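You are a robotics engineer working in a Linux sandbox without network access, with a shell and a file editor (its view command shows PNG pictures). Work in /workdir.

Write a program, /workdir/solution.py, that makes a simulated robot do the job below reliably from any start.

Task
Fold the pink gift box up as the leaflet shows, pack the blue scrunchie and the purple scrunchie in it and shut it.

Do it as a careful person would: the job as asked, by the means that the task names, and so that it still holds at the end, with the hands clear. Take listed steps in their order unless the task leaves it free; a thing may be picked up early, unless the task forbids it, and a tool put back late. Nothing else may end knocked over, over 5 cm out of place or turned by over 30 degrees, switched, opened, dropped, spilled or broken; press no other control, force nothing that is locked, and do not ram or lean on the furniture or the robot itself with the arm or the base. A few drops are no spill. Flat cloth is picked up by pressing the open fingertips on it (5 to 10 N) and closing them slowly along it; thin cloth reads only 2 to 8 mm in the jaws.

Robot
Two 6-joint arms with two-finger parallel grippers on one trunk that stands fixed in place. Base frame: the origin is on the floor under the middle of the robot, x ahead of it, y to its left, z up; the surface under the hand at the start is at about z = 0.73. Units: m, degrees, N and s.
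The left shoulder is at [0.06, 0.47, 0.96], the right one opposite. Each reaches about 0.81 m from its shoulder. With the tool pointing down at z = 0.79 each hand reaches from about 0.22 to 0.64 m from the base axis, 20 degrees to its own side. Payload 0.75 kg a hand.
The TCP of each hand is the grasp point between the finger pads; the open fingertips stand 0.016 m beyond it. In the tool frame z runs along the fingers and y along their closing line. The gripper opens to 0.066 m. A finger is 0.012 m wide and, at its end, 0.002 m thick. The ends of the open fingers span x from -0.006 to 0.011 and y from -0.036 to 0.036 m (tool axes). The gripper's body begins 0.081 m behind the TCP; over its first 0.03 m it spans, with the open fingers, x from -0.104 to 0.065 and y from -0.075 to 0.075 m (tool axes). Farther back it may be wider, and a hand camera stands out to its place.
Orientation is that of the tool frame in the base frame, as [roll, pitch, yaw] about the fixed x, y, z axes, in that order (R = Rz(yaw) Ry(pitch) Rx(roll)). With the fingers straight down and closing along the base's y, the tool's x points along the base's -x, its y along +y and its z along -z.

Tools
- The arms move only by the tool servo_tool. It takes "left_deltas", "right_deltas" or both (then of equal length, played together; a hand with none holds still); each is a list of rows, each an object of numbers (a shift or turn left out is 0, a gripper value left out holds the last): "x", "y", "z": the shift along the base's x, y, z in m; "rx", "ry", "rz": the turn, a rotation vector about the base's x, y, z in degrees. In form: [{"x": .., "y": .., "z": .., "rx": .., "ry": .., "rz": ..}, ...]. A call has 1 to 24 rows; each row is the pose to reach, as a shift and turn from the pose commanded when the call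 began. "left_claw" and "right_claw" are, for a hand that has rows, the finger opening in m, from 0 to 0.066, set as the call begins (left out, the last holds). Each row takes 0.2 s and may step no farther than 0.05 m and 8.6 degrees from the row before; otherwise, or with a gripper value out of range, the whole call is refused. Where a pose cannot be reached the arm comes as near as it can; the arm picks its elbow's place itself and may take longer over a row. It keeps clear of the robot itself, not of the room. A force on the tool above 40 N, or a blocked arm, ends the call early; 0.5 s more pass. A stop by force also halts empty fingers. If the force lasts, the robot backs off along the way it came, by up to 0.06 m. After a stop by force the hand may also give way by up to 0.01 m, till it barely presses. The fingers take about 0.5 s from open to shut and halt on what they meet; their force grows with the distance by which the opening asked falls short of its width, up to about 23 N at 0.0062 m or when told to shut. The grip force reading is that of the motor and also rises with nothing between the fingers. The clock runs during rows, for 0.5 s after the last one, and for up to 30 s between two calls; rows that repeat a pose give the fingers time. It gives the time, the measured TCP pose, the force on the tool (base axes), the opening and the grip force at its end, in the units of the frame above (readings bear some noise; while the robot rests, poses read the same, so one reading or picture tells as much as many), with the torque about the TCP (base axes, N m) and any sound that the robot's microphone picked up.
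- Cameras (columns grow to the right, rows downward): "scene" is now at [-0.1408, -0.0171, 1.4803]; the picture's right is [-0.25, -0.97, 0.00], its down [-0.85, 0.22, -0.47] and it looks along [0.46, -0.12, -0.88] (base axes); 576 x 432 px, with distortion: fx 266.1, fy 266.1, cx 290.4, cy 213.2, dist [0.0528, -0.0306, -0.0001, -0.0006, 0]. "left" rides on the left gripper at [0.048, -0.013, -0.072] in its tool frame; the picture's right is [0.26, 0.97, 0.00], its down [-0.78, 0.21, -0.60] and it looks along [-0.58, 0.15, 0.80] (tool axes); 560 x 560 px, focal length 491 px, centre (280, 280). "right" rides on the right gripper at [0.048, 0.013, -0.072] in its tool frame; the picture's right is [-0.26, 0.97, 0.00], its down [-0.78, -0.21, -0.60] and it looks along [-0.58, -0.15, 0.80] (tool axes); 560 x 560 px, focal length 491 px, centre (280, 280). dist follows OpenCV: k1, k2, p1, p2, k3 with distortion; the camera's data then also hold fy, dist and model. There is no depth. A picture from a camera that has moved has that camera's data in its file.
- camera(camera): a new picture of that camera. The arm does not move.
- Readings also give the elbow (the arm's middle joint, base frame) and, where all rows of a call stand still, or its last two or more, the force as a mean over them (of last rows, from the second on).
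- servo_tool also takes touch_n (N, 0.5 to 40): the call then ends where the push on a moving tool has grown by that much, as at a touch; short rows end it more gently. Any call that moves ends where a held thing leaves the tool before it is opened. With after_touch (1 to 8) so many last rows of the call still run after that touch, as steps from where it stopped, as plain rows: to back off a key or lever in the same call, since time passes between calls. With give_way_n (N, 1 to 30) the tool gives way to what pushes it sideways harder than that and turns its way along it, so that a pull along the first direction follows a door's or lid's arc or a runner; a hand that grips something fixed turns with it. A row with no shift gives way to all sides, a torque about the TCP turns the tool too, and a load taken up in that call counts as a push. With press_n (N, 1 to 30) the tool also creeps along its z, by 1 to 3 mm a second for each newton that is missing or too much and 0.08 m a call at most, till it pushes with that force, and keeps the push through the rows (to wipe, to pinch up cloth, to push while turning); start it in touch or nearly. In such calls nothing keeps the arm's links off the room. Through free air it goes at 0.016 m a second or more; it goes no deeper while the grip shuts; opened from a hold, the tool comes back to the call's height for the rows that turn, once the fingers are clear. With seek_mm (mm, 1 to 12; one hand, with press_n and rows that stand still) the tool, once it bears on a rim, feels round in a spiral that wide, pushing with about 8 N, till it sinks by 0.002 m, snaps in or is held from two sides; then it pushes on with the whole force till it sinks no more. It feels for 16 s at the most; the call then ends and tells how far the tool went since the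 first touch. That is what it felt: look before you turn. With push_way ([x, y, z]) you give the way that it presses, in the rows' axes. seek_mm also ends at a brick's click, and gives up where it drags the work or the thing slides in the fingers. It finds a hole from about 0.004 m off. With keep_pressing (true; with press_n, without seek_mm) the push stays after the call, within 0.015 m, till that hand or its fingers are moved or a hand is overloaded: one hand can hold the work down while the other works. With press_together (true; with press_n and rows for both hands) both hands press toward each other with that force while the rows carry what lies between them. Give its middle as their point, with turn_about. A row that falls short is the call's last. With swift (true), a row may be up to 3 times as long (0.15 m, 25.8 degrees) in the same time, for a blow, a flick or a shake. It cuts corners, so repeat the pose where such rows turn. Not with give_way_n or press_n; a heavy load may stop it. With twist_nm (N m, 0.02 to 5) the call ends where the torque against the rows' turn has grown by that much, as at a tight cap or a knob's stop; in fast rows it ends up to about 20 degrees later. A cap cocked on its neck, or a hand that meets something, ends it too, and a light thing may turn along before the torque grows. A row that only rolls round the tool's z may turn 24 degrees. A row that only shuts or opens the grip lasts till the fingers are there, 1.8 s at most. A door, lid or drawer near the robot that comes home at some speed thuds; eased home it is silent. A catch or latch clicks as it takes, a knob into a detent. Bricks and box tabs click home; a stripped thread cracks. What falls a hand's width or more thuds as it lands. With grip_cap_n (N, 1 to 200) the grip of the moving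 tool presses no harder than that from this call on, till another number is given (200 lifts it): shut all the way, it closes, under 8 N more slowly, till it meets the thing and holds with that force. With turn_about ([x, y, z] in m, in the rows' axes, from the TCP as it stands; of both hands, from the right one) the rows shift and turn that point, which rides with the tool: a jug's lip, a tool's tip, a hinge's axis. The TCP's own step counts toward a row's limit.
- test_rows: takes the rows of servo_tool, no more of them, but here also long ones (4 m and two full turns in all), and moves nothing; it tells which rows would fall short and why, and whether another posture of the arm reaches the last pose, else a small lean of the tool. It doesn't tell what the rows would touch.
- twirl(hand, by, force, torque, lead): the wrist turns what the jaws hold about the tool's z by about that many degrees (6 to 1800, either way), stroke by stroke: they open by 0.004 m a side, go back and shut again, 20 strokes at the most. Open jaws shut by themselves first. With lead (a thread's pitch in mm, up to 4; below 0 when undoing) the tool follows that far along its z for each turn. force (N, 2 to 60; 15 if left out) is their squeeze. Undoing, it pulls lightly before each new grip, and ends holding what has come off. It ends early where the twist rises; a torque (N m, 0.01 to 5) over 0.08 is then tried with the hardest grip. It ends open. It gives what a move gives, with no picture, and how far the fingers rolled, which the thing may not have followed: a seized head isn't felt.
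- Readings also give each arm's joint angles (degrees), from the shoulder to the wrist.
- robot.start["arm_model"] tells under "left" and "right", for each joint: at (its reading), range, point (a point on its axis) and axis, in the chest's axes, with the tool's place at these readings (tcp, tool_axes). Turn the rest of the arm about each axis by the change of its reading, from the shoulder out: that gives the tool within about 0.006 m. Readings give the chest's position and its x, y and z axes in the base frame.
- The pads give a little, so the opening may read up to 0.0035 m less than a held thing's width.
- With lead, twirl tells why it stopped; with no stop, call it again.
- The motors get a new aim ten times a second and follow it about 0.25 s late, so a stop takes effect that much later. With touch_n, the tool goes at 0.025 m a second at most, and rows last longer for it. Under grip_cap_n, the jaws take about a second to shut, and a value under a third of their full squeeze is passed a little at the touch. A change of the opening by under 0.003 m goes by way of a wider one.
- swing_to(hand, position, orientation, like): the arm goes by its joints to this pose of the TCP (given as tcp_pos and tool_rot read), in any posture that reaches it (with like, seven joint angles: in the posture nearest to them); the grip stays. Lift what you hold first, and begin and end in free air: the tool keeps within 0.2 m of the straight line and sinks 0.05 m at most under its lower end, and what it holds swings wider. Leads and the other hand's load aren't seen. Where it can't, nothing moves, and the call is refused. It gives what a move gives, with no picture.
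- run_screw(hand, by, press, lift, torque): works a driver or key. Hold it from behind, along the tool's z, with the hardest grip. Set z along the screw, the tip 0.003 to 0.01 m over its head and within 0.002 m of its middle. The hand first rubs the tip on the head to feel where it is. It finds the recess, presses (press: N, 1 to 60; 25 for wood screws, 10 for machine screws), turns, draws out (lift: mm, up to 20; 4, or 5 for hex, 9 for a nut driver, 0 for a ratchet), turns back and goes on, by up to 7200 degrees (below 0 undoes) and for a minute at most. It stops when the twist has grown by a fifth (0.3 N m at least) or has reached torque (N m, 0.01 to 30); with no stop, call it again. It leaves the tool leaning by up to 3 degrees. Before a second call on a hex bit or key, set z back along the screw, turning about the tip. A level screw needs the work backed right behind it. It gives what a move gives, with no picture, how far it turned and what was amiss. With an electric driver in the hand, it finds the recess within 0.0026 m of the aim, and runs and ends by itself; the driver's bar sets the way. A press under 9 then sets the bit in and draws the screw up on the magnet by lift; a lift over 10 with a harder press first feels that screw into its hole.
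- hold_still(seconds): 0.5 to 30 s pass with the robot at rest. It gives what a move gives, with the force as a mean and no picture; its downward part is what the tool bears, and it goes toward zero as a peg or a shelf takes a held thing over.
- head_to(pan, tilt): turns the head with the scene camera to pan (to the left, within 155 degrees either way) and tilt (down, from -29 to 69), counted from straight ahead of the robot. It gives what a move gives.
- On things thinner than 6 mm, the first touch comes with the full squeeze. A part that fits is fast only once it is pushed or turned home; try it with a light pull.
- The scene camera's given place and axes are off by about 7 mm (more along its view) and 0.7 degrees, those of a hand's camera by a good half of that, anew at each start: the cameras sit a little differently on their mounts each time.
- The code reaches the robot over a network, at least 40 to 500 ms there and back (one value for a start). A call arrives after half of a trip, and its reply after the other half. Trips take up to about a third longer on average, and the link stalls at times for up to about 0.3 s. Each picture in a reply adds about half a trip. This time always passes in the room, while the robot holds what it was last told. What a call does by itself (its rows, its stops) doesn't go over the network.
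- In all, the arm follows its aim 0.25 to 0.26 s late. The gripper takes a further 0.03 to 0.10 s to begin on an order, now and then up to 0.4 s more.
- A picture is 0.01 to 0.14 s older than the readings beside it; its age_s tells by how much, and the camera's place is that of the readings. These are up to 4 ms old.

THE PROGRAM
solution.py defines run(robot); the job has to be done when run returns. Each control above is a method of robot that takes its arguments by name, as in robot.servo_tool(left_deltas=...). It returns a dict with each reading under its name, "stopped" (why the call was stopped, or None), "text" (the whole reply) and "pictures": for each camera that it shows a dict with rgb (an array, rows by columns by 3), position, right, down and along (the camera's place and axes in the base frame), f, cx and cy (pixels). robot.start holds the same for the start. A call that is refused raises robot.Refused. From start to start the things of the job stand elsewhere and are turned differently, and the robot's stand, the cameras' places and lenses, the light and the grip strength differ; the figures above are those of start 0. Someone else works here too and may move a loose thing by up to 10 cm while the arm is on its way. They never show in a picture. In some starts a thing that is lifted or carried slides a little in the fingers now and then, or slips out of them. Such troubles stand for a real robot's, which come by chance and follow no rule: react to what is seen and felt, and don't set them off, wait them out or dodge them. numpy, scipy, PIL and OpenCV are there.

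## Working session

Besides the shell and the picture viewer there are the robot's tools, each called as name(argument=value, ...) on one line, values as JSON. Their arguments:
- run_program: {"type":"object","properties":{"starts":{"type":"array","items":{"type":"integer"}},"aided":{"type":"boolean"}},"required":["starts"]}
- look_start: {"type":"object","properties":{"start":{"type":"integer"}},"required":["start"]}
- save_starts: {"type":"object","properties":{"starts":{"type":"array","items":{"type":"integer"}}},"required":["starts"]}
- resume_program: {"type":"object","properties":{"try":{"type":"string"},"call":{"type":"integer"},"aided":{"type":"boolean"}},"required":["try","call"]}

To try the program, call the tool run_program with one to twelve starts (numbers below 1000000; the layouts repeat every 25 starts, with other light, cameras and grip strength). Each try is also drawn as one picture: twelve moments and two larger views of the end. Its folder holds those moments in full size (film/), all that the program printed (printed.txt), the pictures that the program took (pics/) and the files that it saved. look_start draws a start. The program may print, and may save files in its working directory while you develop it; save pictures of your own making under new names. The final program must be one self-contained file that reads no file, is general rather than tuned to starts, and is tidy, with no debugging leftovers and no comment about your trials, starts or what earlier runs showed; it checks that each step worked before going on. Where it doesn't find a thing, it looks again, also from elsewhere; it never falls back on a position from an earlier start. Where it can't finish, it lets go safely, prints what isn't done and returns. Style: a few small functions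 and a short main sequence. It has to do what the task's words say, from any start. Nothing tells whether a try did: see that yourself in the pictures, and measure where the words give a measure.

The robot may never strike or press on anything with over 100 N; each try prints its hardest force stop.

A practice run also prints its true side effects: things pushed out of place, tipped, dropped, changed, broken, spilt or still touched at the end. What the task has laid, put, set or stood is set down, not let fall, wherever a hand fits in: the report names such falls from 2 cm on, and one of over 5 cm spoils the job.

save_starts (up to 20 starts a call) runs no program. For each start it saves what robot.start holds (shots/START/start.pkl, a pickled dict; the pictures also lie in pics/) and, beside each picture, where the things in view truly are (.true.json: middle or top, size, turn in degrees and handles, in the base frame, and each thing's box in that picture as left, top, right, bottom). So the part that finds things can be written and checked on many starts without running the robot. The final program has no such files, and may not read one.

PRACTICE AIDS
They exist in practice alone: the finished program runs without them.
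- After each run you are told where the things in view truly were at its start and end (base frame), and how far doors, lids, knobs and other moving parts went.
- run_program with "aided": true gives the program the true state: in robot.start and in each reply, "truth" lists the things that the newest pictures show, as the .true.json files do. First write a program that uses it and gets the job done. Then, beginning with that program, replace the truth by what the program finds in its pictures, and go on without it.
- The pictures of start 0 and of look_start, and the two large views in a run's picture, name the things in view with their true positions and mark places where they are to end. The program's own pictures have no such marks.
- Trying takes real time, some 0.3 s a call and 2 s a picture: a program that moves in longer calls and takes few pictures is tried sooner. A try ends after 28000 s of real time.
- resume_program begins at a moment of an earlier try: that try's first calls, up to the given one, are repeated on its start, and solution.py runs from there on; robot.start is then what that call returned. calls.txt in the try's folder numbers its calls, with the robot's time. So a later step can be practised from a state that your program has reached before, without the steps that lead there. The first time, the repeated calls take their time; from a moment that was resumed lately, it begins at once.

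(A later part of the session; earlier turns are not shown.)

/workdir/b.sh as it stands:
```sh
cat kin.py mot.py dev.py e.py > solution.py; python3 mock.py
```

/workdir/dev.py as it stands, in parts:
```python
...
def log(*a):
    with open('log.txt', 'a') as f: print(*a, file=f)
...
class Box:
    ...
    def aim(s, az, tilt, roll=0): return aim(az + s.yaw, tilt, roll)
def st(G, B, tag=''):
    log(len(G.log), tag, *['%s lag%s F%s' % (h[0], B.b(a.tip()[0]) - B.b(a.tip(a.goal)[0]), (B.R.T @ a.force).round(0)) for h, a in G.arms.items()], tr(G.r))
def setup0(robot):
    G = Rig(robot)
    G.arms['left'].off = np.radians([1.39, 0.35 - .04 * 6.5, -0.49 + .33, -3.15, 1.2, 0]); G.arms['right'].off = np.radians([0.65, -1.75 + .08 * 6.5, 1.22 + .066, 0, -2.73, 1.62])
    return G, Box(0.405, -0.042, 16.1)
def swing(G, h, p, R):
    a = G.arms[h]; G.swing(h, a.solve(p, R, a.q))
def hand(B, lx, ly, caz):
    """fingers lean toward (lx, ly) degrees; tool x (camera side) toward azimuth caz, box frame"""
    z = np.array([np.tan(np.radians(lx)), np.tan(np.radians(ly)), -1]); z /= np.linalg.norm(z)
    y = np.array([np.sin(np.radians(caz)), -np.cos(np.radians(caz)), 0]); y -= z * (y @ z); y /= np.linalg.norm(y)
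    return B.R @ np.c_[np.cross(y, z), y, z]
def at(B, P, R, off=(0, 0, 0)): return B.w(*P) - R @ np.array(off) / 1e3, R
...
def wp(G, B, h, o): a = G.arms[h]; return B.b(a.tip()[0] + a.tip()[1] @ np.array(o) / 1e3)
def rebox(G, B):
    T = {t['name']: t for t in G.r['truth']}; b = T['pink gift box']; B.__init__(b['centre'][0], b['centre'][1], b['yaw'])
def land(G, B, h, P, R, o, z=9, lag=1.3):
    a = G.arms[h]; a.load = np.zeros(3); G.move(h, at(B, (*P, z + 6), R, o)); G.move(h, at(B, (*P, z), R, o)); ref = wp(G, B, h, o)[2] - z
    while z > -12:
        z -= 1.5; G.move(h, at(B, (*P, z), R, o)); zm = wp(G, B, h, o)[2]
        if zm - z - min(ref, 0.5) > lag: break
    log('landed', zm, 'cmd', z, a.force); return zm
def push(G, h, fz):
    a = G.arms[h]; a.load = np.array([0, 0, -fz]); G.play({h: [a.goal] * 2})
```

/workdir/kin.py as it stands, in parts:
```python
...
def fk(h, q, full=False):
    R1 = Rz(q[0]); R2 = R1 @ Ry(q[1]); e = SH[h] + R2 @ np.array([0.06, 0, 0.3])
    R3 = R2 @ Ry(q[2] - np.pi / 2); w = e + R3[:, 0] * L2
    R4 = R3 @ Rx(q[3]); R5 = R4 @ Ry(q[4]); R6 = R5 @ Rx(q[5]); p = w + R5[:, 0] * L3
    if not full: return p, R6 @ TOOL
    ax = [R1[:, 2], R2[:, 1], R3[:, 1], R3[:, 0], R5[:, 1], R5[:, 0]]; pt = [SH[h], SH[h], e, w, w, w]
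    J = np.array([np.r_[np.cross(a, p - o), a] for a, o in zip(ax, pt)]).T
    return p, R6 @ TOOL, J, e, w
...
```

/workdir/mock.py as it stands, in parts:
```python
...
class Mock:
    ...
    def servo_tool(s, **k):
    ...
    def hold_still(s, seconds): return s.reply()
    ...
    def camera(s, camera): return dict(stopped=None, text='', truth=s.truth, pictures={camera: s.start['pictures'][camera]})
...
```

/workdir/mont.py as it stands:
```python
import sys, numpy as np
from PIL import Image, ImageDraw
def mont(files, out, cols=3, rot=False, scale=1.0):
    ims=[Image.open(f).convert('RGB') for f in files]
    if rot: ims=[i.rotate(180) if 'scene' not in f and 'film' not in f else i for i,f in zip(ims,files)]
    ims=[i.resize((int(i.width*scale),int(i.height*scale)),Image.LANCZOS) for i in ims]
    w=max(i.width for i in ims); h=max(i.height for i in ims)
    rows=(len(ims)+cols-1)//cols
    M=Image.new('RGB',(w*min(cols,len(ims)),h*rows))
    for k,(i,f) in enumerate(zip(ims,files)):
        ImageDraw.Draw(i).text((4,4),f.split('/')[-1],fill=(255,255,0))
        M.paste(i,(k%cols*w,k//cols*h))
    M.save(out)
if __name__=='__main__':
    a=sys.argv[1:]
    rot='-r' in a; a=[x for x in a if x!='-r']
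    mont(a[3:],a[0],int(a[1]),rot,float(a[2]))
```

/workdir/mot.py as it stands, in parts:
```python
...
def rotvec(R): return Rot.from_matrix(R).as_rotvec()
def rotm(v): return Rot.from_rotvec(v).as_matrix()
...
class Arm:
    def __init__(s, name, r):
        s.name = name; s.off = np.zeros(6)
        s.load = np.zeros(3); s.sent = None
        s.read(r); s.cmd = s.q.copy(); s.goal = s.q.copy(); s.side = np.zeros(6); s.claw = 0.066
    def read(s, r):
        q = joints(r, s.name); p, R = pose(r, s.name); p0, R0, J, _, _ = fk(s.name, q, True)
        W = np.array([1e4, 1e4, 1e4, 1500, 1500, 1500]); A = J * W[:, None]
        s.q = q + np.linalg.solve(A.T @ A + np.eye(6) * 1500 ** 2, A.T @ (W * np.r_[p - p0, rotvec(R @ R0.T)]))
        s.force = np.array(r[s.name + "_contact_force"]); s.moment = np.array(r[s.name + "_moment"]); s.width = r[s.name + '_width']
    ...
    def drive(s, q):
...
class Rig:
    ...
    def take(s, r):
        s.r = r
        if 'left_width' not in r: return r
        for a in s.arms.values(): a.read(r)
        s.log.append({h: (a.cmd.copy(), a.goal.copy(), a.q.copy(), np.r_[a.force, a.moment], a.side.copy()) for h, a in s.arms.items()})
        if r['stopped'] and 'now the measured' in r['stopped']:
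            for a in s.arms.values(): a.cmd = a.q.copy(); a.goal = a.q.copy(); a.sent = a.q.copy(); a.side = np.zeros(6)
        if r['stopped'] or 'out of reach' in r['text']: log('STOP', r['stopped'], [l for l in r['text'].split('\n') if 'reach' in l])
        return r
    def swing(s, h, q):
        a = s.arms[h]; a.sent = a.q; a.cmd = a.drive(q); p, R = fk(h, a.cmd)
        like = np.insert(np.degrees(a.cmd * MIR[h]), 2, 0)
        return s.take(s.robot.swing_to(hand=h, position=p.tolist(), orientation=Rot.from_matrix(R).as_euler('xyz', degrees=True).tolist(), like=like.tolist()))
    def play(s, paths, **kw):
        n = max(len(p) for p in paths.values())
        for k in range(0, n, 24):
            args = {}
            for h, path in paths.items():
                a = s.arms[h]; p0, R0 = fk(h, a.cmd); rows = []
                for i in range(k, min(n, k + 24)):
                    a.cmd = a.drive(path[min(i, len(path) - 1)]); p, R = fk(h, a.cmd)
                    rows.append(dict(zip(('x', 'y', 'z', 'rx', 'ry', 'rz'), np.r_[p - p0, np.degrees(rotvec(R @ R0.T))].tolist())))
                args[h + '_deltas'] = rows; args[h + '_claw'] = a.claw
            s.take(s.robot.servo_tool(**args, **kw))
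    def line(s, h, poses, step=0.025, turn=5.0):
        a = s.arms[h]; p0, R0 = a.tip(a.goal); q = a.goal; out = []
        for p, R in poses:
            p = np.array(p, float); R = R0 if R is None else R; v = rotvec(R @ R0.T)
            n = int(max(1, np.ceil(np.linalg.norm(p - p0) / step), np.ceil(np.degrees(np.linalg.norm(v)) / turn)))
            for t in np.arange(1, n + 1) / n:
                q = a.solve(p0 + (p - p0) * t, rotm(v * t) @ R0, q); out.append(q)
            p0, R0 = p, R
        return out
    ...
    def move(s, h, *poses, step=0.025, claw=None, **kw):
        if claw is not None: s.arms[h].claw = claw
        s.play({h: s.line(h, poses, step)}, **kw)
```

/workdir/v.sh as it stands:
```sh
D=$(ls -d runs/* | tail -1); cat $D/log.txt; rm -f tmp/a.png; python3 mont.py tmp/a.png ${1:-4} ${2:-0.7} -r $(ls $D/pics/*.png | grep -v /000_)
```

View /workdir/tmp/a.png

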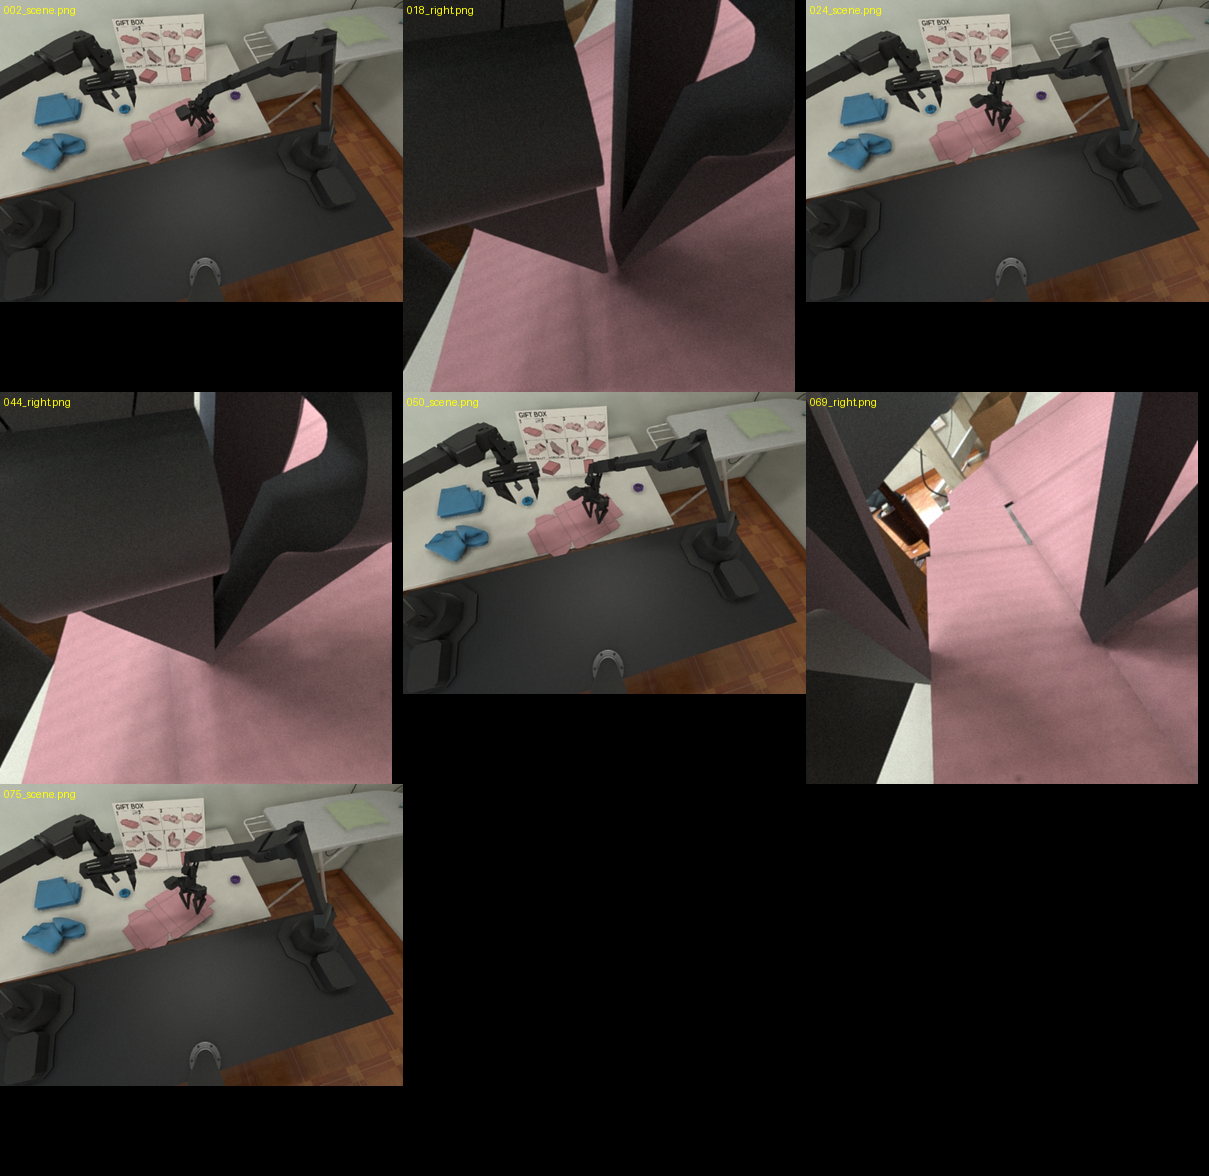

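```bash
cd /workdir && cat >> dev.py <<'E'
def ang(G, name): return [t['now'] for t in G.r['truth'] if t['name'] == 'pink gift box ' + name][0]
class Hinge:
    """o: point on the crease (mm, box frame); u: outward; v: the way the fingers lean"""
    def __init__(s, B, o, u, v, lean):
        s.B = B; s.o = np.array([*o, 0.]); s.u = np.array([*u, 0.]); s.v = np.array([*v, 0.]); l = np.radians(lean)
        z = s.v * np.sin(l) - np.array([0, 0, np.cos(l)]); x = -s.v * np.cos(l) - np.array([0, 0, np.sin(l)]); y = np.cross(z, x)
        s.R0 = np.c_[x, y, z]; s.sy = np.sign(y @ s.u); s.ax = np.cross(s.u, [0, 0, 1]); s.cx = 7.5 if lean > 0 else 2.5 if lean == 0 else -2.5
    def R(s, phi): return s.B.R @ rotm(s.ax * np.radians(phi)) @ s.R0
    def fin(s, w): return np.array([s.cx, -s.sy * w / 2, 0])
    def pose(s, d, z, phi, w): return at(s.B, s.o + s.u * d + [0, 0, z], s.R(phi), s.fin(w))
    def where(s, G, h, w): p = wp(G, s.B, h, s.fin(w)) - s.o; return np.array([p @ s.u, p @ s.v, p[2]])
def park(G, h): swing(G, h, np.array([0.33, 0.36 if h == 'left' else -0.36, 0.93]), aim(-30 if h == 'left' else 30, 10))
E
cat > e.py <<'E'
def trial(G, B, h, lean, cap, P, w0, phis):
    robot = G.robot; a = G.arms[h]; a.claw = w0 / 1e3
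    H = Hinge(B, (-86.5, 0), (-1, 0), (0, 1), lean); L = 49
    G.move(h, H.pose(L + 5, 40, -7, -w0), grip_cap_n=200); rebox(G, B)
    z = land(G, B, h, (-86.5 - L - 5, 0), H.R(-7), H.fin(-w0))
    G.move(h, H.pose(L - 2.5, z, -7, -w0), step=0.003)
    p0 = -np.degrees(3 / w0); G.move(h, H.pose(L - 2.5, z, p0, -w0))
    push(G, h, P); a.claw = 0.0; G.play({h: [a.goal] * 3}, grip_cap_n=cap)
    w = a.width * 1e3; d = L - 2.5 - w; out = []
    for phi in phis:
        G.move(h, H.pose(d, z + 3, phi, a.width * 1e3)); out.append('%d:%.1f/w%.1f/g%.0f/F%.0f/z%.1f' % (phi, ang(G, 'left side'), a.width * 1e3, G.r[h + '_grip_force'], a.force[2], H.where(G, h, a.width * 1e3)[2]))
        if a.width < 0.042: break
    log('lean', lean, 'cap', cap, 'P', P, 'w', round(w, 1), *out)
    a.claw = min(0.066, a.width + .008); a.load = np.zeros(3); G.move(h, H.pose(d, z + 8, phi, a.width * 1e3), H.pose(d, z + 30, phi, a.width * 1e3), grip_cap_n=200); st(G, B, 'after')
def run(robot):
    G, B = setup0(robot); park(G, 'left')
    swing(G, 'right', *at(B, (-105, 0, 60), hand(B, 0, 20, -90))); G.take(robot.camera(camera='scene'))
    for lean, cap, P, w0 in ((20, 9, 15, 66), (0, 9, 15, 66), (0, 14, 22, 66), (20, 14, 22, 66), (0, 6, 15, 66), (0, 23, 22, 66), (0, 14, 22, 54)):
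        trial(G, B, 'right', lean, cap, P, w0, (0, 3, 6, 9, 12, 14))
E
sh b.sh
```

```text
mock ok 96 calls
```

run_program(starts=[0], aided=true)

```text
start 0: the program crashed; ended at 72 s after 60 calls; force stops 0; side effects: order box is still touched; order box left side is still touched; picture: runs/016_start0/film.png
truly, at the start (base frame, m): pink gift box middle [0.405, -0.042, 0.731], turned 16.0 degrees; blue scrunchie middle [0.563, 0.213, 0.739], turned -127.0 degrees; pink gift box inside top [0.404, -0.041, 0.733], turned 16.0 degrees; purple scrunchie middle [0.506, -0.358, 0.739], turned -65.0 degrees; pink gift box lid middle [0.357, 0.123, 0.731], turned to -0.0 degrees (shut 90.0, open 0.0); pink gift box lid flap middle [0.336, 0.199, 0.731], turned to 0.0 degrees (shut 90.0, open 0.0); pink gift box left lid wing middle [0.26, 0.098, 0.731], turned to 0.0 degrees (shut 90.0, open 0.0); pink gift box back wall middle [0.38, 0.043, 0.731], turned to -0.0 degrees (shut 90.0, open 0.0); pink gift box inner wall middle [0.445, -0.181, 0.731], turned to -0.0 degrees (shut 90.0, open 0.0); pink gift box right lid wing middle [0.453, 0.154, 0.731], turned to 0.0 degrees (shut 90.0, open 0.0); pink gift box wall top middle [0.437, -0.154, 0.731], turned to -0.0 degrees (shut 90.0, open 0.0); pink gift box left back ear middle [0.274, 0.012, 0.731], turned to 0.0 degrees (shut 90.0, open 0.0); pink gift box left front ear middle [0.323, -0.159, 0.731], turned to -0.0 degrees (shut 90.0, open 0.0); pink gift box front wall middle [0.429, -0.128, 0.731], turned to -0.0 degrees (shut 90.0, open 0.0); pink gift box right back ear middle [0.487, 0.073, 0.731], turned to 0.0 degrees (shut 90.0, open 0.0); pink gift box left side middle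 [0.298, -0.073, 0.731], turned to -0.0 degrees (shut 90.0, open 0.0)
truly, at the end (base frame, m): pink gift box middle [0.406, -0.042, 0.731], turned 16.0 degrees; blue scrunchie middle [0.563, 0.213, 0.739], turned -127.0 degrees; purple scrunchie middle [0.506, -0.358, 0.739], turned -65.0 degrees; pink gift box left side middle [0.302, -0.072, 0.743], turned to 28.2 degrees (shut 90.0, open 0.0); pink gift box left back ear middle [0.278, 0.013, 0.743], turned to 0.0 degrees (shut 90.0, open 0.0); pink gift box left front ear middle [0.327, -0.158, 0.743], turned to 0.0 degrees (shut 90.0, open 0.0); pink gift box back wall middle [0.381, 0.044, 0.731], turned to 0.1 degrees (shut 90.0, open 0.0); pink gift box front wall middle [0.431, -0.127, 0.732], turned to 0.0 degrees (shut 90.0, open 0.0); pink gift box wall top middle [0.439, -0.154, 0.732], turned to -0.0 degrees (shut 90.0, open 0.0); pink gift box left lid wing middle [0.261, 0.099, 0.732], turned to 0.0 degrees (shut 90.0, open 0.0); pink gift box inner wall middle [0.446, -0.18, 0.732], turned to -0.0 degrees (shut 90.0, open 0.0); pink gift box lid middle [0.358, 0.124, 0.732], turned to -0.0 degrees (shut 90.0, open 0.0); pink gift box right side middle [0.513, -0.011, 0.732], turned to 0.1 degrees (shut 90.0, open 0.0); pink gift box right back ear middle [0.488, 0.074, 0.732], turned to 0.1 degrees (shut 90.0, open 0.0); pink gift box right lid wing middle [0.453, 0.155, 0.732], turned to 0.0 degrees (shut 90.0, open 0.0); pink gift box lid flap middle [0.336, 0.2, 0.732], turned to -0.0 degrees (shut 90.0, open 0.0)
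truly, parts that move: pink gift box lid turns from 90 (shut) to 0 (open) degrees: -0 at the start, -0 to -0 on the way, -0 at the end; pink gift box lid flap turns from 90 (shut) to 0 (open) degrees: 0 at the start, 0 to 0 on the way, -0 at the end; pink gift box left lid wing turns from 90 (shut) to 0 (open) degrees: 0 at the start, 0 to 0 on the way, 0 at the end; pink gift box back wall turns from 90 (shut) to 0 (open) degrees: -0 at the start, -0 to 0.1 on the way, 0.1 at the end; pink gift box inner wall turns from 90 (shut) to 0 (open) degrees: -0 at the start, -0 to -0 on the way, -0 at the end; pink gift box right lid wing turns from 90 (shut) to 0 (open) degrees: 0 at the start, 0 to 0 on the way, 0 at the end; pink gift box wall top turns from 90 (shut) to 0 (open) degrees: -0 at the start, -0 to -0 on the way, -0 at the end; pink gift box left back ear turns from 90 (shut) to 0 (open) degrees: 0 at the start, 0 to 0 on the way, 0 at the end
Traceback (most recent call last):
  File "solution.py", line 196, in run
    trial(G, B, 'right', lean, cap, P, w0, (0, 3, 6, 9, 12, 14))
    ~~~~~^^^^^^^^^^^^^^^^^^^^^^^^^^^^^^^^^^^^^^^^^^^^^^^^^^^^^^^
  File "solution.py", line 191, in trial
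    a.claw = min(0.066, a.width + .008); a.load = np.zeros(3); G.move(h, H.pose(d, z + 8, phi, a.width * 1e3), H.pose(d, z + 30, phi, a.width * 1e3), grip_cap_n=200); st(G, B, 'after')
                                                               ~~~~~~^^^^^^^^^^^^^^^^^^^^^^^^^^^^^^^^^^^^^^^^^^^^^^^^^^^^^^^^^^^^^^^^^^^^^^^^^^^^^^^^^^^^^^^^^^^^^^^^
  File "solution.py", line 119, in move
    s.play({h: s.line(h, poses, step)}, **kw)
    ~~~~~~^^^^^^^^^^^^^^^^^^^^^^^^^^^^^^^^^^^
  File "solution.py", line 102, in play
    s.take(s.robot.servo_tool(**args, **kw))
           ~~~~~~~~~~~~~~~~~~^^^^^^^^^^^^^^
Refused: row 1 steps farther than a row can; nothing moved
```

```bash
cd /workdir && cat $(ls -d runs/* | tail -1)/log.txt
```

```text
landed 3.2230724173915037 cmd 1.5 [ -6.5 -10.8  12.5]
lean 20 cap 9 P 15 w 62.3 0:2.6/w62.2/g8/F16/z5.7 3:6.3/w62.0/g7/F17/z5.6 6:10.4/w61.7/g9/F19/z5.9 9:14.1/w61.4/g8/F18/z5.9 12:17.9/w61.1/g8/F19/z6.0 14:20.7/w60.9/g9/F19/z6.5
21 after l lag[-0.2  1.5  0.3] F[ 2. -1. -1.] r lag[1.6 1.9 1.2] F[ 0.  1. -5.] box [0.406, -0.042, 0.731] 16.0 t0 Ls=4
landed 2.5835202350041886 cmd 1.5 [-0.7 -0.9 10. ]
lean 0 cap 9 P 15 w 62.5 0:6.5/w62.3/g8/F16/z5.4 3:10.7/w62.1/g7/F17/z5.6 6:14.9/w61.8/g9/F16/z5.5 9:18.3/w61.6/g8/F18/z5.7 12:22.2/w61.2/g7/F19/z6.0 14:25.0/w60.9/g8/F19/z6.1
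40 after l lag[-0.2  1.6  1.3] F[ 1. -0. -1.] r lag[0.4 1.1 0.3] F[-3. -1. -4.] box [0.407, -0.041, 0.731] 16.0 t0 Ls=6
landed 2.654469749478694 cmd 1.5 [-3.3 -8.1  7.3]
lean 0 cap 14 P 22 w 64.4 0:9.6/w64.2/g12/F22/z5.5 3:13.4/w64.0/g14/F23/z5.7 6:17.2/w63.7/g12/F22/z5.7 9:21.4/w63.3/g14/F24/z5.9 12:25.2/w62.9/g13/F23/z6.1 14:28.2/w62.4/g13/F24/z6.0
```

```bash
cd /workdir && python3 - <<'E'
s=open('mot.py').read()
i=s.index("    def play(s, paths"); j=s.index("    def line(s, h")
s=s[:i]+'''    def play(s, paths, **kw):
        arms = [s.arms[h] for h in paths]; cmds = [[a.cmd for a in arms]]
        for i in range(max(map(len, paths.values()))):
            new = [a.drive(p[min(i, len(p) - 1)]) for a, p in zip(arms, paths.values())]; old = cmds[-1]; n = 1
            for a, u, v in zip(arms, old, new):
                (p0, R0), (p1, R1) = fk(a.name, u), fk(a.name, v)
                n = max(n, int(np.linalg.norm(p1 - p0) / 0.04) + 1, int(np.linalg.norm(rotvec(R1 @ R0.T)) / np.radians(7.5)) + 1)
            cmds += [[u + (v - u) * t / n for u, v in zip(old, new)] for t in range(1, n + 1)]
        for k in range(1, len(cmds), 24):
            args = {}
            for i, a in enumerate(arms):
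                p0, R0 = fk(a.name, a.cmd); rows = []
                for c in cmds[k:k + 24]:
                    a.cmd = c[i]; p, R = fk(a.name, a.cmd)
                    rows.append(dict(zip(('x', 'y', 'z', 'rx', 'ry', 'rz'), np.r_[p - p0, np.degrees(rotvec(R @ R0.T))].tolist())))
                args[a.name + '_deltas'] = rows; args[a.name + '_claw'] = a.claw
            if s.take(s.robot.servo_tool(**args, **kw))['stopped']: return False
        return True
'''+s[j:]
s=s.replace("        s.play({h: s.line(h, poses, step)}, **kw)","        return s.play({h: s.line(h, poses, step)}, **kw)")
open('mot.py','w').write(s)
E
cat > e.py <<'E'
def crimp(G, B, h, H, L, name, top, cap=10, P=16, w0=66):
    a = G.arms[h]; a.claw = w0 / 1e3
    G.move(h, H.pose(L + 5, 40, -7, -w0), grip_cap_n=200)
    z = land(G, B, h, (H.o + H.u * (L + 5))[:2], H.R(-7), H.fin(-w0))
    G.move(h, H.pose(L - 2.5, z, -7, -w0), step=0.003)
    p0 = -np.degrees(3 / w0); G.move(h, H.pose(L - 2.5, z, p0, -w0))
    push(G, h, P); a.claw = 0.0; G.play({h: [a.goal] * 3}, grip_cap_n=cap)
    w = a.width * 1e3; d = L - 2.5 - w; out = []
    for phi in top:
        G.play({h: G.line(h, [H.pose(d, z + 3, phi, a.width * 1e3)], turn=3)}); out.append('%d:%.1f/w%.1f/g%.0f/F%.0f/z%.1f' % (phi, ang(G, name), a.width * 1e3, G.r[h + '_grip_force'], a.force[2], H.where(G, h, a.width * 1e3)[2]))
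    log(name, 'cap', cap, 'P', P, 'w', round(w, 1), *out); G.take(G.robot.camera(camera=h))
    w = a.width * 1e3; a.load = np.zeros(3); G.move(h, H.pose(d, z + 5, phi, w)); a.claw = 0.066; G.play({h: [a.goal]}, grip_cap_n=200)
    G.move(h, H.pose(d, z + 10, phi * .5, 66), H.pose(d, z + 40, 0, 66)); st(G, B, 'after'); return z
def bend(G, B, h, H, L, name, z, phi):
    a = G.arms[h]; th = ang(G, name); reach = L * np.cos(np.radians(th)); w = min(66, reach + 20); a.claw = w / 1e3; p0 = -4 if th < 60 else 0
    c = max(reach, 0) / 2
    G.move(h, H.pose(c, z + 60, p0, 0), H.pose(c, z + 6, p0, 0)); G.take(G.robot.camera(camera=h))
    a.claw = 0; G.play({h: [a.goal] * 3}); st(G, B, 'pinched w%.1f g%.0f' % (a.width * 1e3, G.r[h + '_grip_force']))
    G.move(h, H.pose(0, z + 6, p0, 0))
    G.play({h: G.line(h, [H.pose(-4.5 * np.sin(np.radians(phi)), z + 1.5 + 4.5 * np.cos(np.radians(phi)), phi, 0)], turn=4)}); st(G, B, 'bent %d w%.1f' % (phi, a.width * 1e3)); G.take(G.robot.camera(camera='scene'))
    a.claw = 0.04; G.move(h, H.pose(0, z + 12, phi * .5, 0), H.pose(0, z + 25, 0, 0), H.pose(0, z + 70, 0, 0)); st(G, B, 'free')
def run(robot):
    G, B = setup0(robot); park(G, 'left'); h = 'right'
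    swing(G, 'right', *at(B, (-105, 0, 60), hand(B, 0, 20, -90))); G.take(robot.camera(camera='scene'))
    H = Hinge(B, (-86.5, 0), (-1, 0), (0, 1), 10); name = 'left side'
    z = crimp(G, B, h, H, 49, name, (15, 30, 42))
    G.take(robot.hold_still(seconds=10)); st(G, B, 'wait')
    for phi in (5, 20, 30):
        rebox(G, B); bend(G, B, h, H, 49, name, z, phi); G.take(robot.camera(camera='scene')); G.take(robot.hold_still(seconds=10)); st(G, B, 'wait')
    G.take(robot.hold_still(seconds=30)); st(G, B, 'wait')
E
sh b.sh
```

```text
mock ok 41 calls
```

run_program(starts=[0], aided=true)

```text
start 0: the program crashed; ended at 91 s after 45 calls; force stops 0; side effects: order box left side is still touched; picture: runs/017_start0/film.png
truly, at the start (base frame, m): pink gift box middle [0.405, -0.042, 0.731], turned 16.0 degrees; blue scrunchie middle [0.563, 0.213, 0.739], turned -127.0 degrees; pink gift box inside top [0.404, -0.041, 0.733], turned 16.0 degrees; purple scrunchie middle [0.506, -0.358, 0.739], turned -65.0 degrees; pink gift box lid middle [0.357, 0.123, 0.731], turned to -0.0 degrees (shut 90.0, open 0.0); pink gift box lid flap middle [0.336, 0.199, 0.731], turned to 0.0 degrees (shut 90.0, open 0.0); pink gift box left lid wing middle [0.26, 0.098, 0.731], turned to 0.0 degrees (shut 90.0, open 0.0); pink gift box back wall middle [0.38, 0.043, 0.731], turned to -0.0 degrees (shut 90.0, open 0.0); pink gift box inner wall middle [0.445, -0.181, 0.731], turned to -0.0 degrees (shut 90.0, open 0.0); pink gift box right lid wing middle [0.453, 0.154, 0.731], turned to 0.0 degrees (shut 90.0, open 0.0); pink gift box wall top middle [0.437, -0.154, 0.731], turned to -0.0 degrees (shut 90.0, open 0.0); pink gift box left back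 ear middle [0.274, 0.012, 0.731], turned to 0.0 degrees (shut 90.0, open 0.0); pink gift box left front ear middle [0.323, -0.159, 0.731], turned to -0.0 degrees (shut 90.0, open 0.0); pink gift box front wall middle [0.429, -0.128, 0.731], turned to -0.0 degrees (shut 90.0, open 0.0); pink gift box right back ear middle [0.487, 0.073, 0.731], turned to 0.0 degrees (shut 90.0, open 0.0); pink gift box left side middle [0.298, -0.073, 0.731], turned to -0.0 degrees (shut 90.0, open 0.0)
truly, at the end (base frame, m): pink gift box middle [0.553, 0.015, 0.732], turned 17.0 degrees; blue scrunchie middle [0.644, 0.239, 0.739], turned -126.0 degrees; purple scrunchie middle [0.506, -0.358, 0.739], turned -65.0 degrees; pink gift box left side middle [0.448, -0.016, 0.74], turned to 19.9 degrees (shut 90.0, open 0.0); pink gift box left front ear middle [0.474, -0.103, 0.74], turned to 0.0 degrees (shut 90.0, open 0.0); pink gift box left back ear middle [0.423, 0.068, 0.74], turned to 0.0 degrees (shut 90.0, open 0.0); pink gift box front wall middle [0.578, -0.07, 0.732], turned to 0.2 degrees (shut 90.0, open 0.0); pink gift box back wall middle [0.527, 0.1, 0.732], turned to -0.0 degrees (shut 90.0, open 0.0); pink gift box wall top middle [0.586, -0.097, 0.732], turned to 0.0 degrees (shut 90.0, open 0.0); pink gift box left lid wing middle [0.407, 0.154, 0.732], turned to 1.0 degrees (shut 90.0, open 0.0); pink gift box inner wall middle [0.594, -0.123, 0.732], turned to 0.0 degrees (shut 90.0, open 0.0); pink gift box lid middle [0.504, 0.18, 0.731], turned to 0.0 degrees (shut 90.0, open 0.0); pink gift box right side middle [0.659, 0.047, 0.732], turned to -0.0 degrees (shut 90.0, open 0.0); pink gift box right back ear middle [0.634, 0.131, 0.732], turned to 0.1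 degrees (shut 90.0, open 0.0); pink gift box right front ear middle [0.685, -0.039, 0.732], turned to 0.0 degrees (shut 90.0, open 0.0); blue shorts middle [0.401, 0.521, 0.748], its own corners (two of the hem, then the upper outer ends) [[0.413, 0.638, 0.76], [0.401, 0.49, 0.731], [0.39, 0.564, 0.732], [0.453, 0.592, 0.766]], the middle of its top edge [0.447, 0.614, 0.732], 30% lying open
truly, parts that move: pink gift box lid turns from 90 (shut) to 0 (open) degrees: -0 at the start, -0.1 to 0.1 on the way, 0 at the end; pink gift box lid flap turns from 90 (shut) to 0 (open) degrees: 0 at the start, 0 to 0 on the way, -0 at the end; pink gift box left lid wing turns from 90 (shut) to 0 (open) degrees: 0 at the start, 0 to 1 on the way, 1 at the end; pink gift box back wall turns from 90 (shut) to 0 (open) degrees: -0 at the start, -0.1 to 0.1 on the way, -0 at the end; pink gift box inner wall turns from 90 (shut) to 0 (open) degrees: -0 at the start, -0 to -0 on the way, 0 at the end; pink gift box right lid wing turns from 90 (shut) to 0 (open) degrees: 0 at the start, 0 to 0 on the way, 0 at the end; pink gift box wall top turns from 90 (shut) to 0 (open) degrees: -0 at the start, -0 to -0 on the way, 0 at the end; pink gift box left back ear turns from 90 (shut) to 0 (open) degrees: 0 at the start, 0 to 0 on the way, 0 at the end
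Traceback (most recent call last):
  File "solution.py", line 213, in run
    rebox(G, B); bend(G, B, h, H, 49, name, z, phi); G.take(robot.camera(camera='scene')); G.take(robot.hold_still(seconds=10)); st(G, B, 'wait')
                 ~~~~^^^^^^^^^^^^^^^^^^^^^^^^^^^^^^
  File "solution.py", line 204, in bend
    G.play({h: G.line(h, [H.pose(-4.5 * np.sin(np.radians(phi)), z + 1.5 + 4.5 * np.cos(np.radians(phi)), phi, 0)], turn=4)}); st(G, B, 'bent %d w%.1f' % (phi, a.width * 1e3)); G.take(G.robot.camera(camera='scene'))
               ~~~~~~^^^^^^^^^^^^^^^^^^^^^^^^^^^^^^^^^^^^^^^^^^^^^^^^^^^^^^^^^^^^^^^^^^^^^^^^^^^^^^^^^^^^^^^^^^^^^^^^^^^^^^
  File "solution.py", line 116, in line
    q = a.solve(p0 + (p - p0) * t, rotm(v * t) @ R0, q); out.append(q)
  File "solution.py", line 64, in solve
    if q is None: raise RuntimeError('out of reach %s %s' % (s.name, p))
                  ^^^^^^^^^^^^^^^^^^^^^^^^^^^^^^^^^^^^^^^^^^^^^^^^^^^^^^
RuntimeError: out of reach right [ 0.4 -0.   0.7]
```

```bash
cd /workdir && sh v.sh 4 0.6
```

```text
landed 2.8205110208779915 cmd 1.5 [ -5.3 -10.3  12.5]
left side cap 10 P 16 w 61.5 15:21.7/w60.0/g9/F18/z6.1 30:39.2/w54.7/g8/F21/z7.8 42:51.7/w51.5/g8/F25/z9.0
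STOP stopped in row 2 (right hand): the held thing left the tool; the commanded pose is now the measured one []
20 after l lag[-0.2  0.1 -0.1] F[ 2. -1.  0.] r lag[ 3.4  3.9 11.1] F[ 9.  8. -3.] box [0.415, -0.037, 0.731] 17.0 t0 Ls=22
21 wait l lag[-0.4  0.1 -0.4] F[ 1. -0.  0.] r lag[ 2.4  3.4 11.9] F[ 7.  6. -4.] box [0.415, -0.037, 0.731] 17.0 t0 Ls=22
23 pinched w12.8 g23 l lag[-0.4  0.2 -0.4] F[-0. -0. -0.] r lag[0.4 1.4 8.6] F[-5. -2.  6.] box [0.428, -0.031, 0.731] 17.0 t0 Ls=22
25 bent 5 w9.7 l lag[-0.4  0.2 -0.4] F[ 0. -1. -0.] r lag[ 4.   5.8 15.2] F[-12.  -7.   7.] box [0.454, -0.025, 0.731] 15.0 t0 Ls=29
26 free l lag[-0.4  0.2 -0.4] F[0. 0. 0.] r lag[2.4 4.8 9.9] F[-2. -2. -5.] box [0.454, -0.025, 0.731] 15.0 t0 Ls=23
27 wait l lag[-0.2  0.1 -0.4] F[-0. -0. -0.] r lag[ 3.7  6.  14.3] F[ 4.  3. -3.] box [0.454, -0.025, 0.731] 15.0 t0 Ls=23
29 pinched w13.6 g23 l lag[-0.2  0.1 -0.3] F[-1.  0.  0.] r lag[1.  3.  8.8] F[-1.  0.  6.] box [0.467, -0.02, 0.731] 16.0 t0 Ls=23
31 bent 20 w0.0 l lag[-0.2  0.1 -0.3] F[-1.  0.  0.] r lag[2.4 4.5 9.9] F[-15.  -8.   3.] box [0.499, -0.011, 0.732] 16.0 t0 Ls=14
32 free l lag[-0.2  0.1 -0.3] F[0. 1. 0.] r lag[ 4.4  3.2 10.2] F[-2. -2. -5.] box [0.512, -0.002, 0.732] 19.0 t0 Ls=17 Lw=1
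33 wait l lag[-0.2  0.2 -0.2] F[0. 0. 0.] r lag[ 5.8  4.6 14.9] F[ 2.  2. -4.] box [0.512, -0.002, 0.732] 19.0 t0 Ls=17 Lw=1
35 pinched w0.0 g17 l lag[-0.2  0.2 -0.2] F[-0.  0.  1.] r lag[2.8 0.8 6.3] F[4. 3. 2.] box [0.535, 0.009, 0.732] 18.0 t0 Ls=17 Lw=1
```

View /workdir/tmp/a.png

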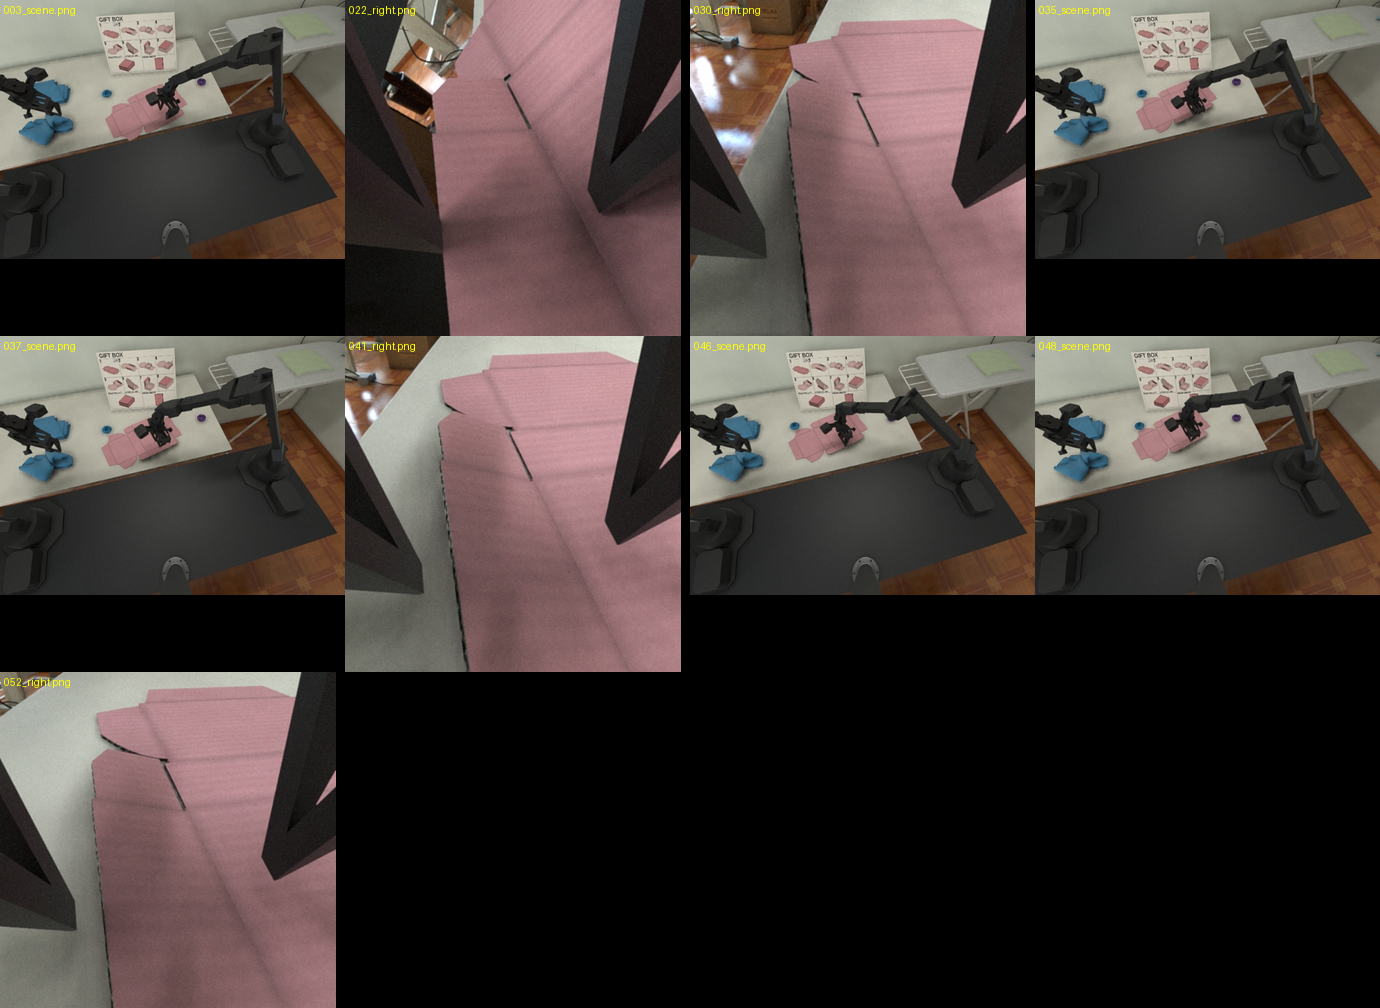

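```bash
cd /workdir && python3 - <<'E'
s=open('mot.py').read()
i=s.index("        if r['stopped'] and 'now the measured'"); j=s.index("        if r['stopped'] or 'out")
s=s[:i]+'''        if r['stopped']:
            for a in s.arms.values(): a.goal = a.q.copy(); a.load = np.zeros(3); a.stale = True
'''+s[j:]
s=s.replace("s.load = np.zeros(3); s.sent = None","s.load = np.zeros(3); s.sent = None; s.stale = False")
s=s.replace("a = s.arms[h]; a.sent = a.q;","a = s.arms[h]; a.sent = a.q; a.stale = False;")
s=s.replace("        arms = [s.arms[h] for h in paths]; cmds","        for h in paths:\n            if s.arms[h].stale: s.swing(h, s.arms[h].q)\n        arms = [s.arms[h] for h in paths]; cmds")
open('mot.py','w').write(s)
E
cat > e.py <<'E'
def state(G, h, H, name):
    a = G.arms[h]; return '%.1f/w%.1f/g%.0f/F%.0f/%s' % (ang(G, name), a.width * 1e3, G.r[h + '_grip_force'], a.force[2], H.where(G, h, a.width * 1e3))
def letgo(G, B, h, H, d, z, phi):
    a = G.arms[h]; w = a.width * 1e3; a.claw = 0.066; a.load = np.zeros(3)
    G.move(h, H.pose(d, z + 8, phi, w), H.pose(d, z + 12, phi, 66), H.pose(d, z + 20, phi * .5, 66), H.pose(d, z + 65, 0, 66), grip_cap_n=200); st(G, B, 'after')
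def crimp(G, B, h, H, L, name, top, cap=10, P=16, w0=66, hold=0):
    a = G.arms[h]; a.claw = w0 / 1e3
    G.move(h, H.pose(L + 5, 40, -7, -w0), grip_cap_n=200)
    z = land(G, B, h, (H.o + H.u * (L + 5))[:2], H.R(-7), H.fin(-w0))
    G.move(h, H.pose(L - 2.5, z, -7, -w0), step=0.003)
    p0 = -np.degrees(3 / w0); G.move(h, H.pose(L - 2.5, z, p0, -w0))
    push(G, h, P); a.claw = 0.0; G.play({h: [a.goal] * 3}, grip_cap_n=cap)
    w = a.width * 1e3; d = L - 2.5 - w; out = []
    for phi in top:
        G.play({h: G.line(h, [H.pose(d, z + 3, phi, a.width * 1e3)], turn=3)}); log(' crimp', phi, state(G, h, H, name))
    if hold: G.take(G.robot.hold_still(seconds=hold)); log(' held', state(G, h, H, name))
    letgo(G, B, h, H, d, z, phi); return z
def crimp2(G, B, h, H, L, name, z, top, ws, cap=10, P=16, hold=0):
    a = G.arms[h]; rebox(G, B); th = np.radians(ang(G, name)); d = max(L * np.cos(th), 0) + 5 - 66; d = max(d, -32); a.claw = 0.066
    G.move(h, H.pose(d, z + 65, 0, 66), H.pose(d, z + 8, 0, 66)); G.move(h, H.pose(d, z + 3, 0, 66)); push(G, h, P); G.take(G.robot.camera(camera=h))
    a.claw = 0; G.play({h: [a.goal] * 2}, grip_cap_n=cap); log(' shut', state(G, h, H, name))
    for phi in top:
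        G.play({h: G.line(h, [H.pose(d, z + 3, phi, a.width * 1e3)], turn=3)}); log(' crimp2', phi, state(G, h, H, name))
    G.take(G.robot.camera(camera=h)); G.take(G.robot.camera(camera='scene'))
    for c in ws:
        G.play({h: G.line(h, [H.pose(d, z + 3, phi, a.width * 1e3)], turn=3)}, grip_cap_n=c); log(' cap', c, state(G, h, H, name))
    if hold: G.take(G.robot.hold_still(seconds=hold)); log(' held', state(G, h, H, name))
    letgo(G, B, h, H, d, z, phi); G.take(G.robot.camera(camera='scene'))
def run(robot):
    G, B = setup0(robot); park(G, 'left'); h = 'right'
    swing(G, 'right', *at(B, (-105, 0, 60), hand(B, 0, 20, -90))); G.take(robot.camera(camera='scene'))
    H = Hinge(B, (-86.5, 0), (-1, 0), (0, 1), 10); name = 'left side'
    z = crimp(G, B, h, H, 49, name, (20, 38), hold=20)
    G.take(robot.hold_still(seconds=10)); st(G, B, 'wait')
    crimp2(G, B, h, H, 49, name, z, (10, 20, 28, 34, 40, 40), (10, 15, 23))
    G.take(robot.hold_still(seconds=10)); st(G, B, 'wait')
    crimp2(G, B, h, H, 49, name, z, (10, 20, 28, 34, 40, 40), (10, 15, 23), hold=10)
    G.take(robot.hold_still(seconds=30)); st(G, B, 'wait')
E
sh b.sh
```

```text
mock ok 51 calls
```

run_program(starts=[0], aided=true)

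```text
start 0: the program crashed; ended at 109 s after 47 calls; force stops 0; side effects: order box is still touched; order box left side is still touched; picture: runs/018_start0/film.png
truly, at the start (base frame, m): pink gift box middle [0.405, -0.042, 0.731], turned 16.0 degrees; blue scrunchie middle [0.563, 0.213, 0.739], turned -127.0 degrees; pink gift box inside top [0.404, -0.041, 0.733], turned 16.0 degrees; purple scrunchie middle [0.506, -0.358, 0.739], turned -65.0 degrees; pink gift box lid middle [0.357, 0.123, 0.731], turned to -0.0 degrees (shut 90.0, open 0.0); pink gift box lid flap middle [0.336, 0.199, 0.731], turned to 0.0 degrees (shut 90.0, open 0.0); pink gift box left lid wing middle [0.26, 0.098, 0.731], turned to 0.0 degrees (shut 90.0, open 0.0); pink gift box back wall middle [0.38, 0.043, 0.731], turned to -0.0 degrees (shut 90.0, open 0.0); pink gift box inner wall middle [0.445, -0.181, 0.731], turned to -0.0 degrees (shut 90.0, open 0.0); pink gift box right lid wing middle [0.453, 0.154, 0.731], turned to 0.0 degrees (shut 90.0, open 0.0); pink gift box wall top middle [0.437, -0.154, 0.731], turned to -0.0 degrees (shut 90.0, open 0.0); pink gift box left back ear middle [0.274, 0.012, 0.731], turned to 0.0 degrees (shut 90.0, open 0.0); pink gift box left front ear middle [0.323, -0.159, 0.731], turned to -0.0 degrees (shut 90.0, open 0.0); pink gift box front wall middle [0.429, -0.128, 0.731], turned to -0.0 degrees (shut 90.0, open 0.0); pink gift box right back ear middle [0.487, 0.073, 0.731], turned to 0.0 degrees (shut 90.0, open 0.0); pink gift box left side middle [0.298, -0.073, 0.731], turned to -0.0 degrees (shut 90.0, open 0.0)
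truly, at the end (base frame, m): pink gift box middle [0.437, -0.029, 0.731], turned 15.0 degrees; blue scrunchie middle [0.563, 0.213, 0.739], turned -127.0 degrees; pink gift box inside top [0.436, -0.028, 0.733], turned 15.0 degrees; pink gift box left side middle [0.369, -0.047, 0.75], turned to 131.7 degrees (shut 90.0, open 0.0); pink gift box left back ear middle [0.346, 0.038, 0.75], turned to 0.0 degrees (shut 90.0, open 0.0); pink gift box left front ear middle [0.391, -0.134, 0.75], turned to -0.2 degrees (shut 90.0, open 0.0); pink gift box back wall middle [0.414, 0.057, 0.731], turned to 0.1 degrees (shut 90.0, open 0.0); pink gift box front wall middle [0.459, -0.115, 0.732], turned to 0.3 degrees (shut 90.0, open 0.0); pink gift box wall top middle [0.466, -0.142, 0.732], turned to -0.1 degrees (shut 90.0, open 0.0); pink gift box inner wall middle [0.473, -0.169, 0.732], turned to -0.1 degrees (shut 90.0, open 0.0); pink gift box left lid wing middle [0.296, 0.115, 0.732], turned to 0.2 degrees (shut 90.0, open 0.0); pink gift box right side middle [0.544, -0.001, 0.732], turned to 0.4 degrees (shut 90.0, open 0.0); pink gift box lid middle [0.393, 0.137, 0.732], turned to -0.1 degrees (shut 90.0, open 0.0); pink gift box right back ear middle [0.522, 0.084, 0.732], turned to 0.2 degrees (shut 90.0, open 0.0); pink gift box right front ear middle [0.567, -0.088, 0.732], turned to 0.4 degrees (shut 90.0, open 0.0); pink gift box right lid wing middle [0.489, 0.165, 0.732], turned to -0.0 degrees (shut 90.0, open 0.0)
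truly, parts that move: pink gift box lid turns from 90 (shut) to 0 (open) degrees: -0 at the start, -0.2 to -0 on the way, -0.1 at the end; pink gift box lid flap turns from 90 (shut) to 0 (open) degrees: 0 at the start, 0 to 0 on the way, 0 at the end; pink gift box left lid wing turns from 90 (shut) to 0 (open) degrees: 0 at the start, 0 to 0.2 on the way, 0.2 at the end; pink gift box back wall turns from 90 (shut) to 0 (open) degrees: -0 at the start, -0 to 0.2 on the way, 0.1 at the end; pink gift box inner wall turns from 90 (shut) to 0 (open) degrees: -0 at the start, -0.1 to -0 on the way, -0.1 at the end; pink gift box right lid wing turns from 90 (shut) to 0 (open) degrees: 0 at the start, 0 to 0 on the way, -0 at the end; pink gift box wall top turns from 90 (shut) to 0 (open) degrees: -0 at the start, -0.1 to -0 on the way, -0.1 at the end; pink gift box left back ear turns from 90 (shut) to 0 (open) degrees: 0 at the start, 0 to 0 on the way, 0 at the end
Traceback (most recent call last):
  File "solution.py", line 223, in run
    crimp2(G, B, h, H, 49, name, z, (10, 20, 28, 34, 40, 40), (10, 15, 23), hold=10)
    ~~~~~~^^^^^^^^^^^^^^^^^^^^^^^^^^^^^^^^^^^^^^^^^^^^^^^^^^^^^^^^^^^^^^^^^^^^^^^^^^
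  File "solution.py", line 209, in crimp2
    G.play({h: G.line(h, [H.pose(d, z + 3, phi, a.width * 1e3)], turn=3)}); log(' crimp2', phi, state(G, h, H, name))
               ~~~~~~^^^^^^^^^^^^^^^^^^^^^^^^^^^^^^^^^^^^^^^^^^^^^^^^^^^
  File "solution.py", line 118, in line
    q = a.solve(p0 + (p - p0) * t, rotm(v * t) @ R0, q); out.append(q)
  File "solution.py", line 64, in solve
    if q is None: raise RuntimeError('out of reach %s %s' % (s.name, p))
                  ^^^^^^^^^^^^^^^^^^^^^^^^^^^^^^^^^^^^^^^^^^^^^^^^^^^^^^
RuntimeError: out of reach right [ 0.4 -0.   0.7]
```

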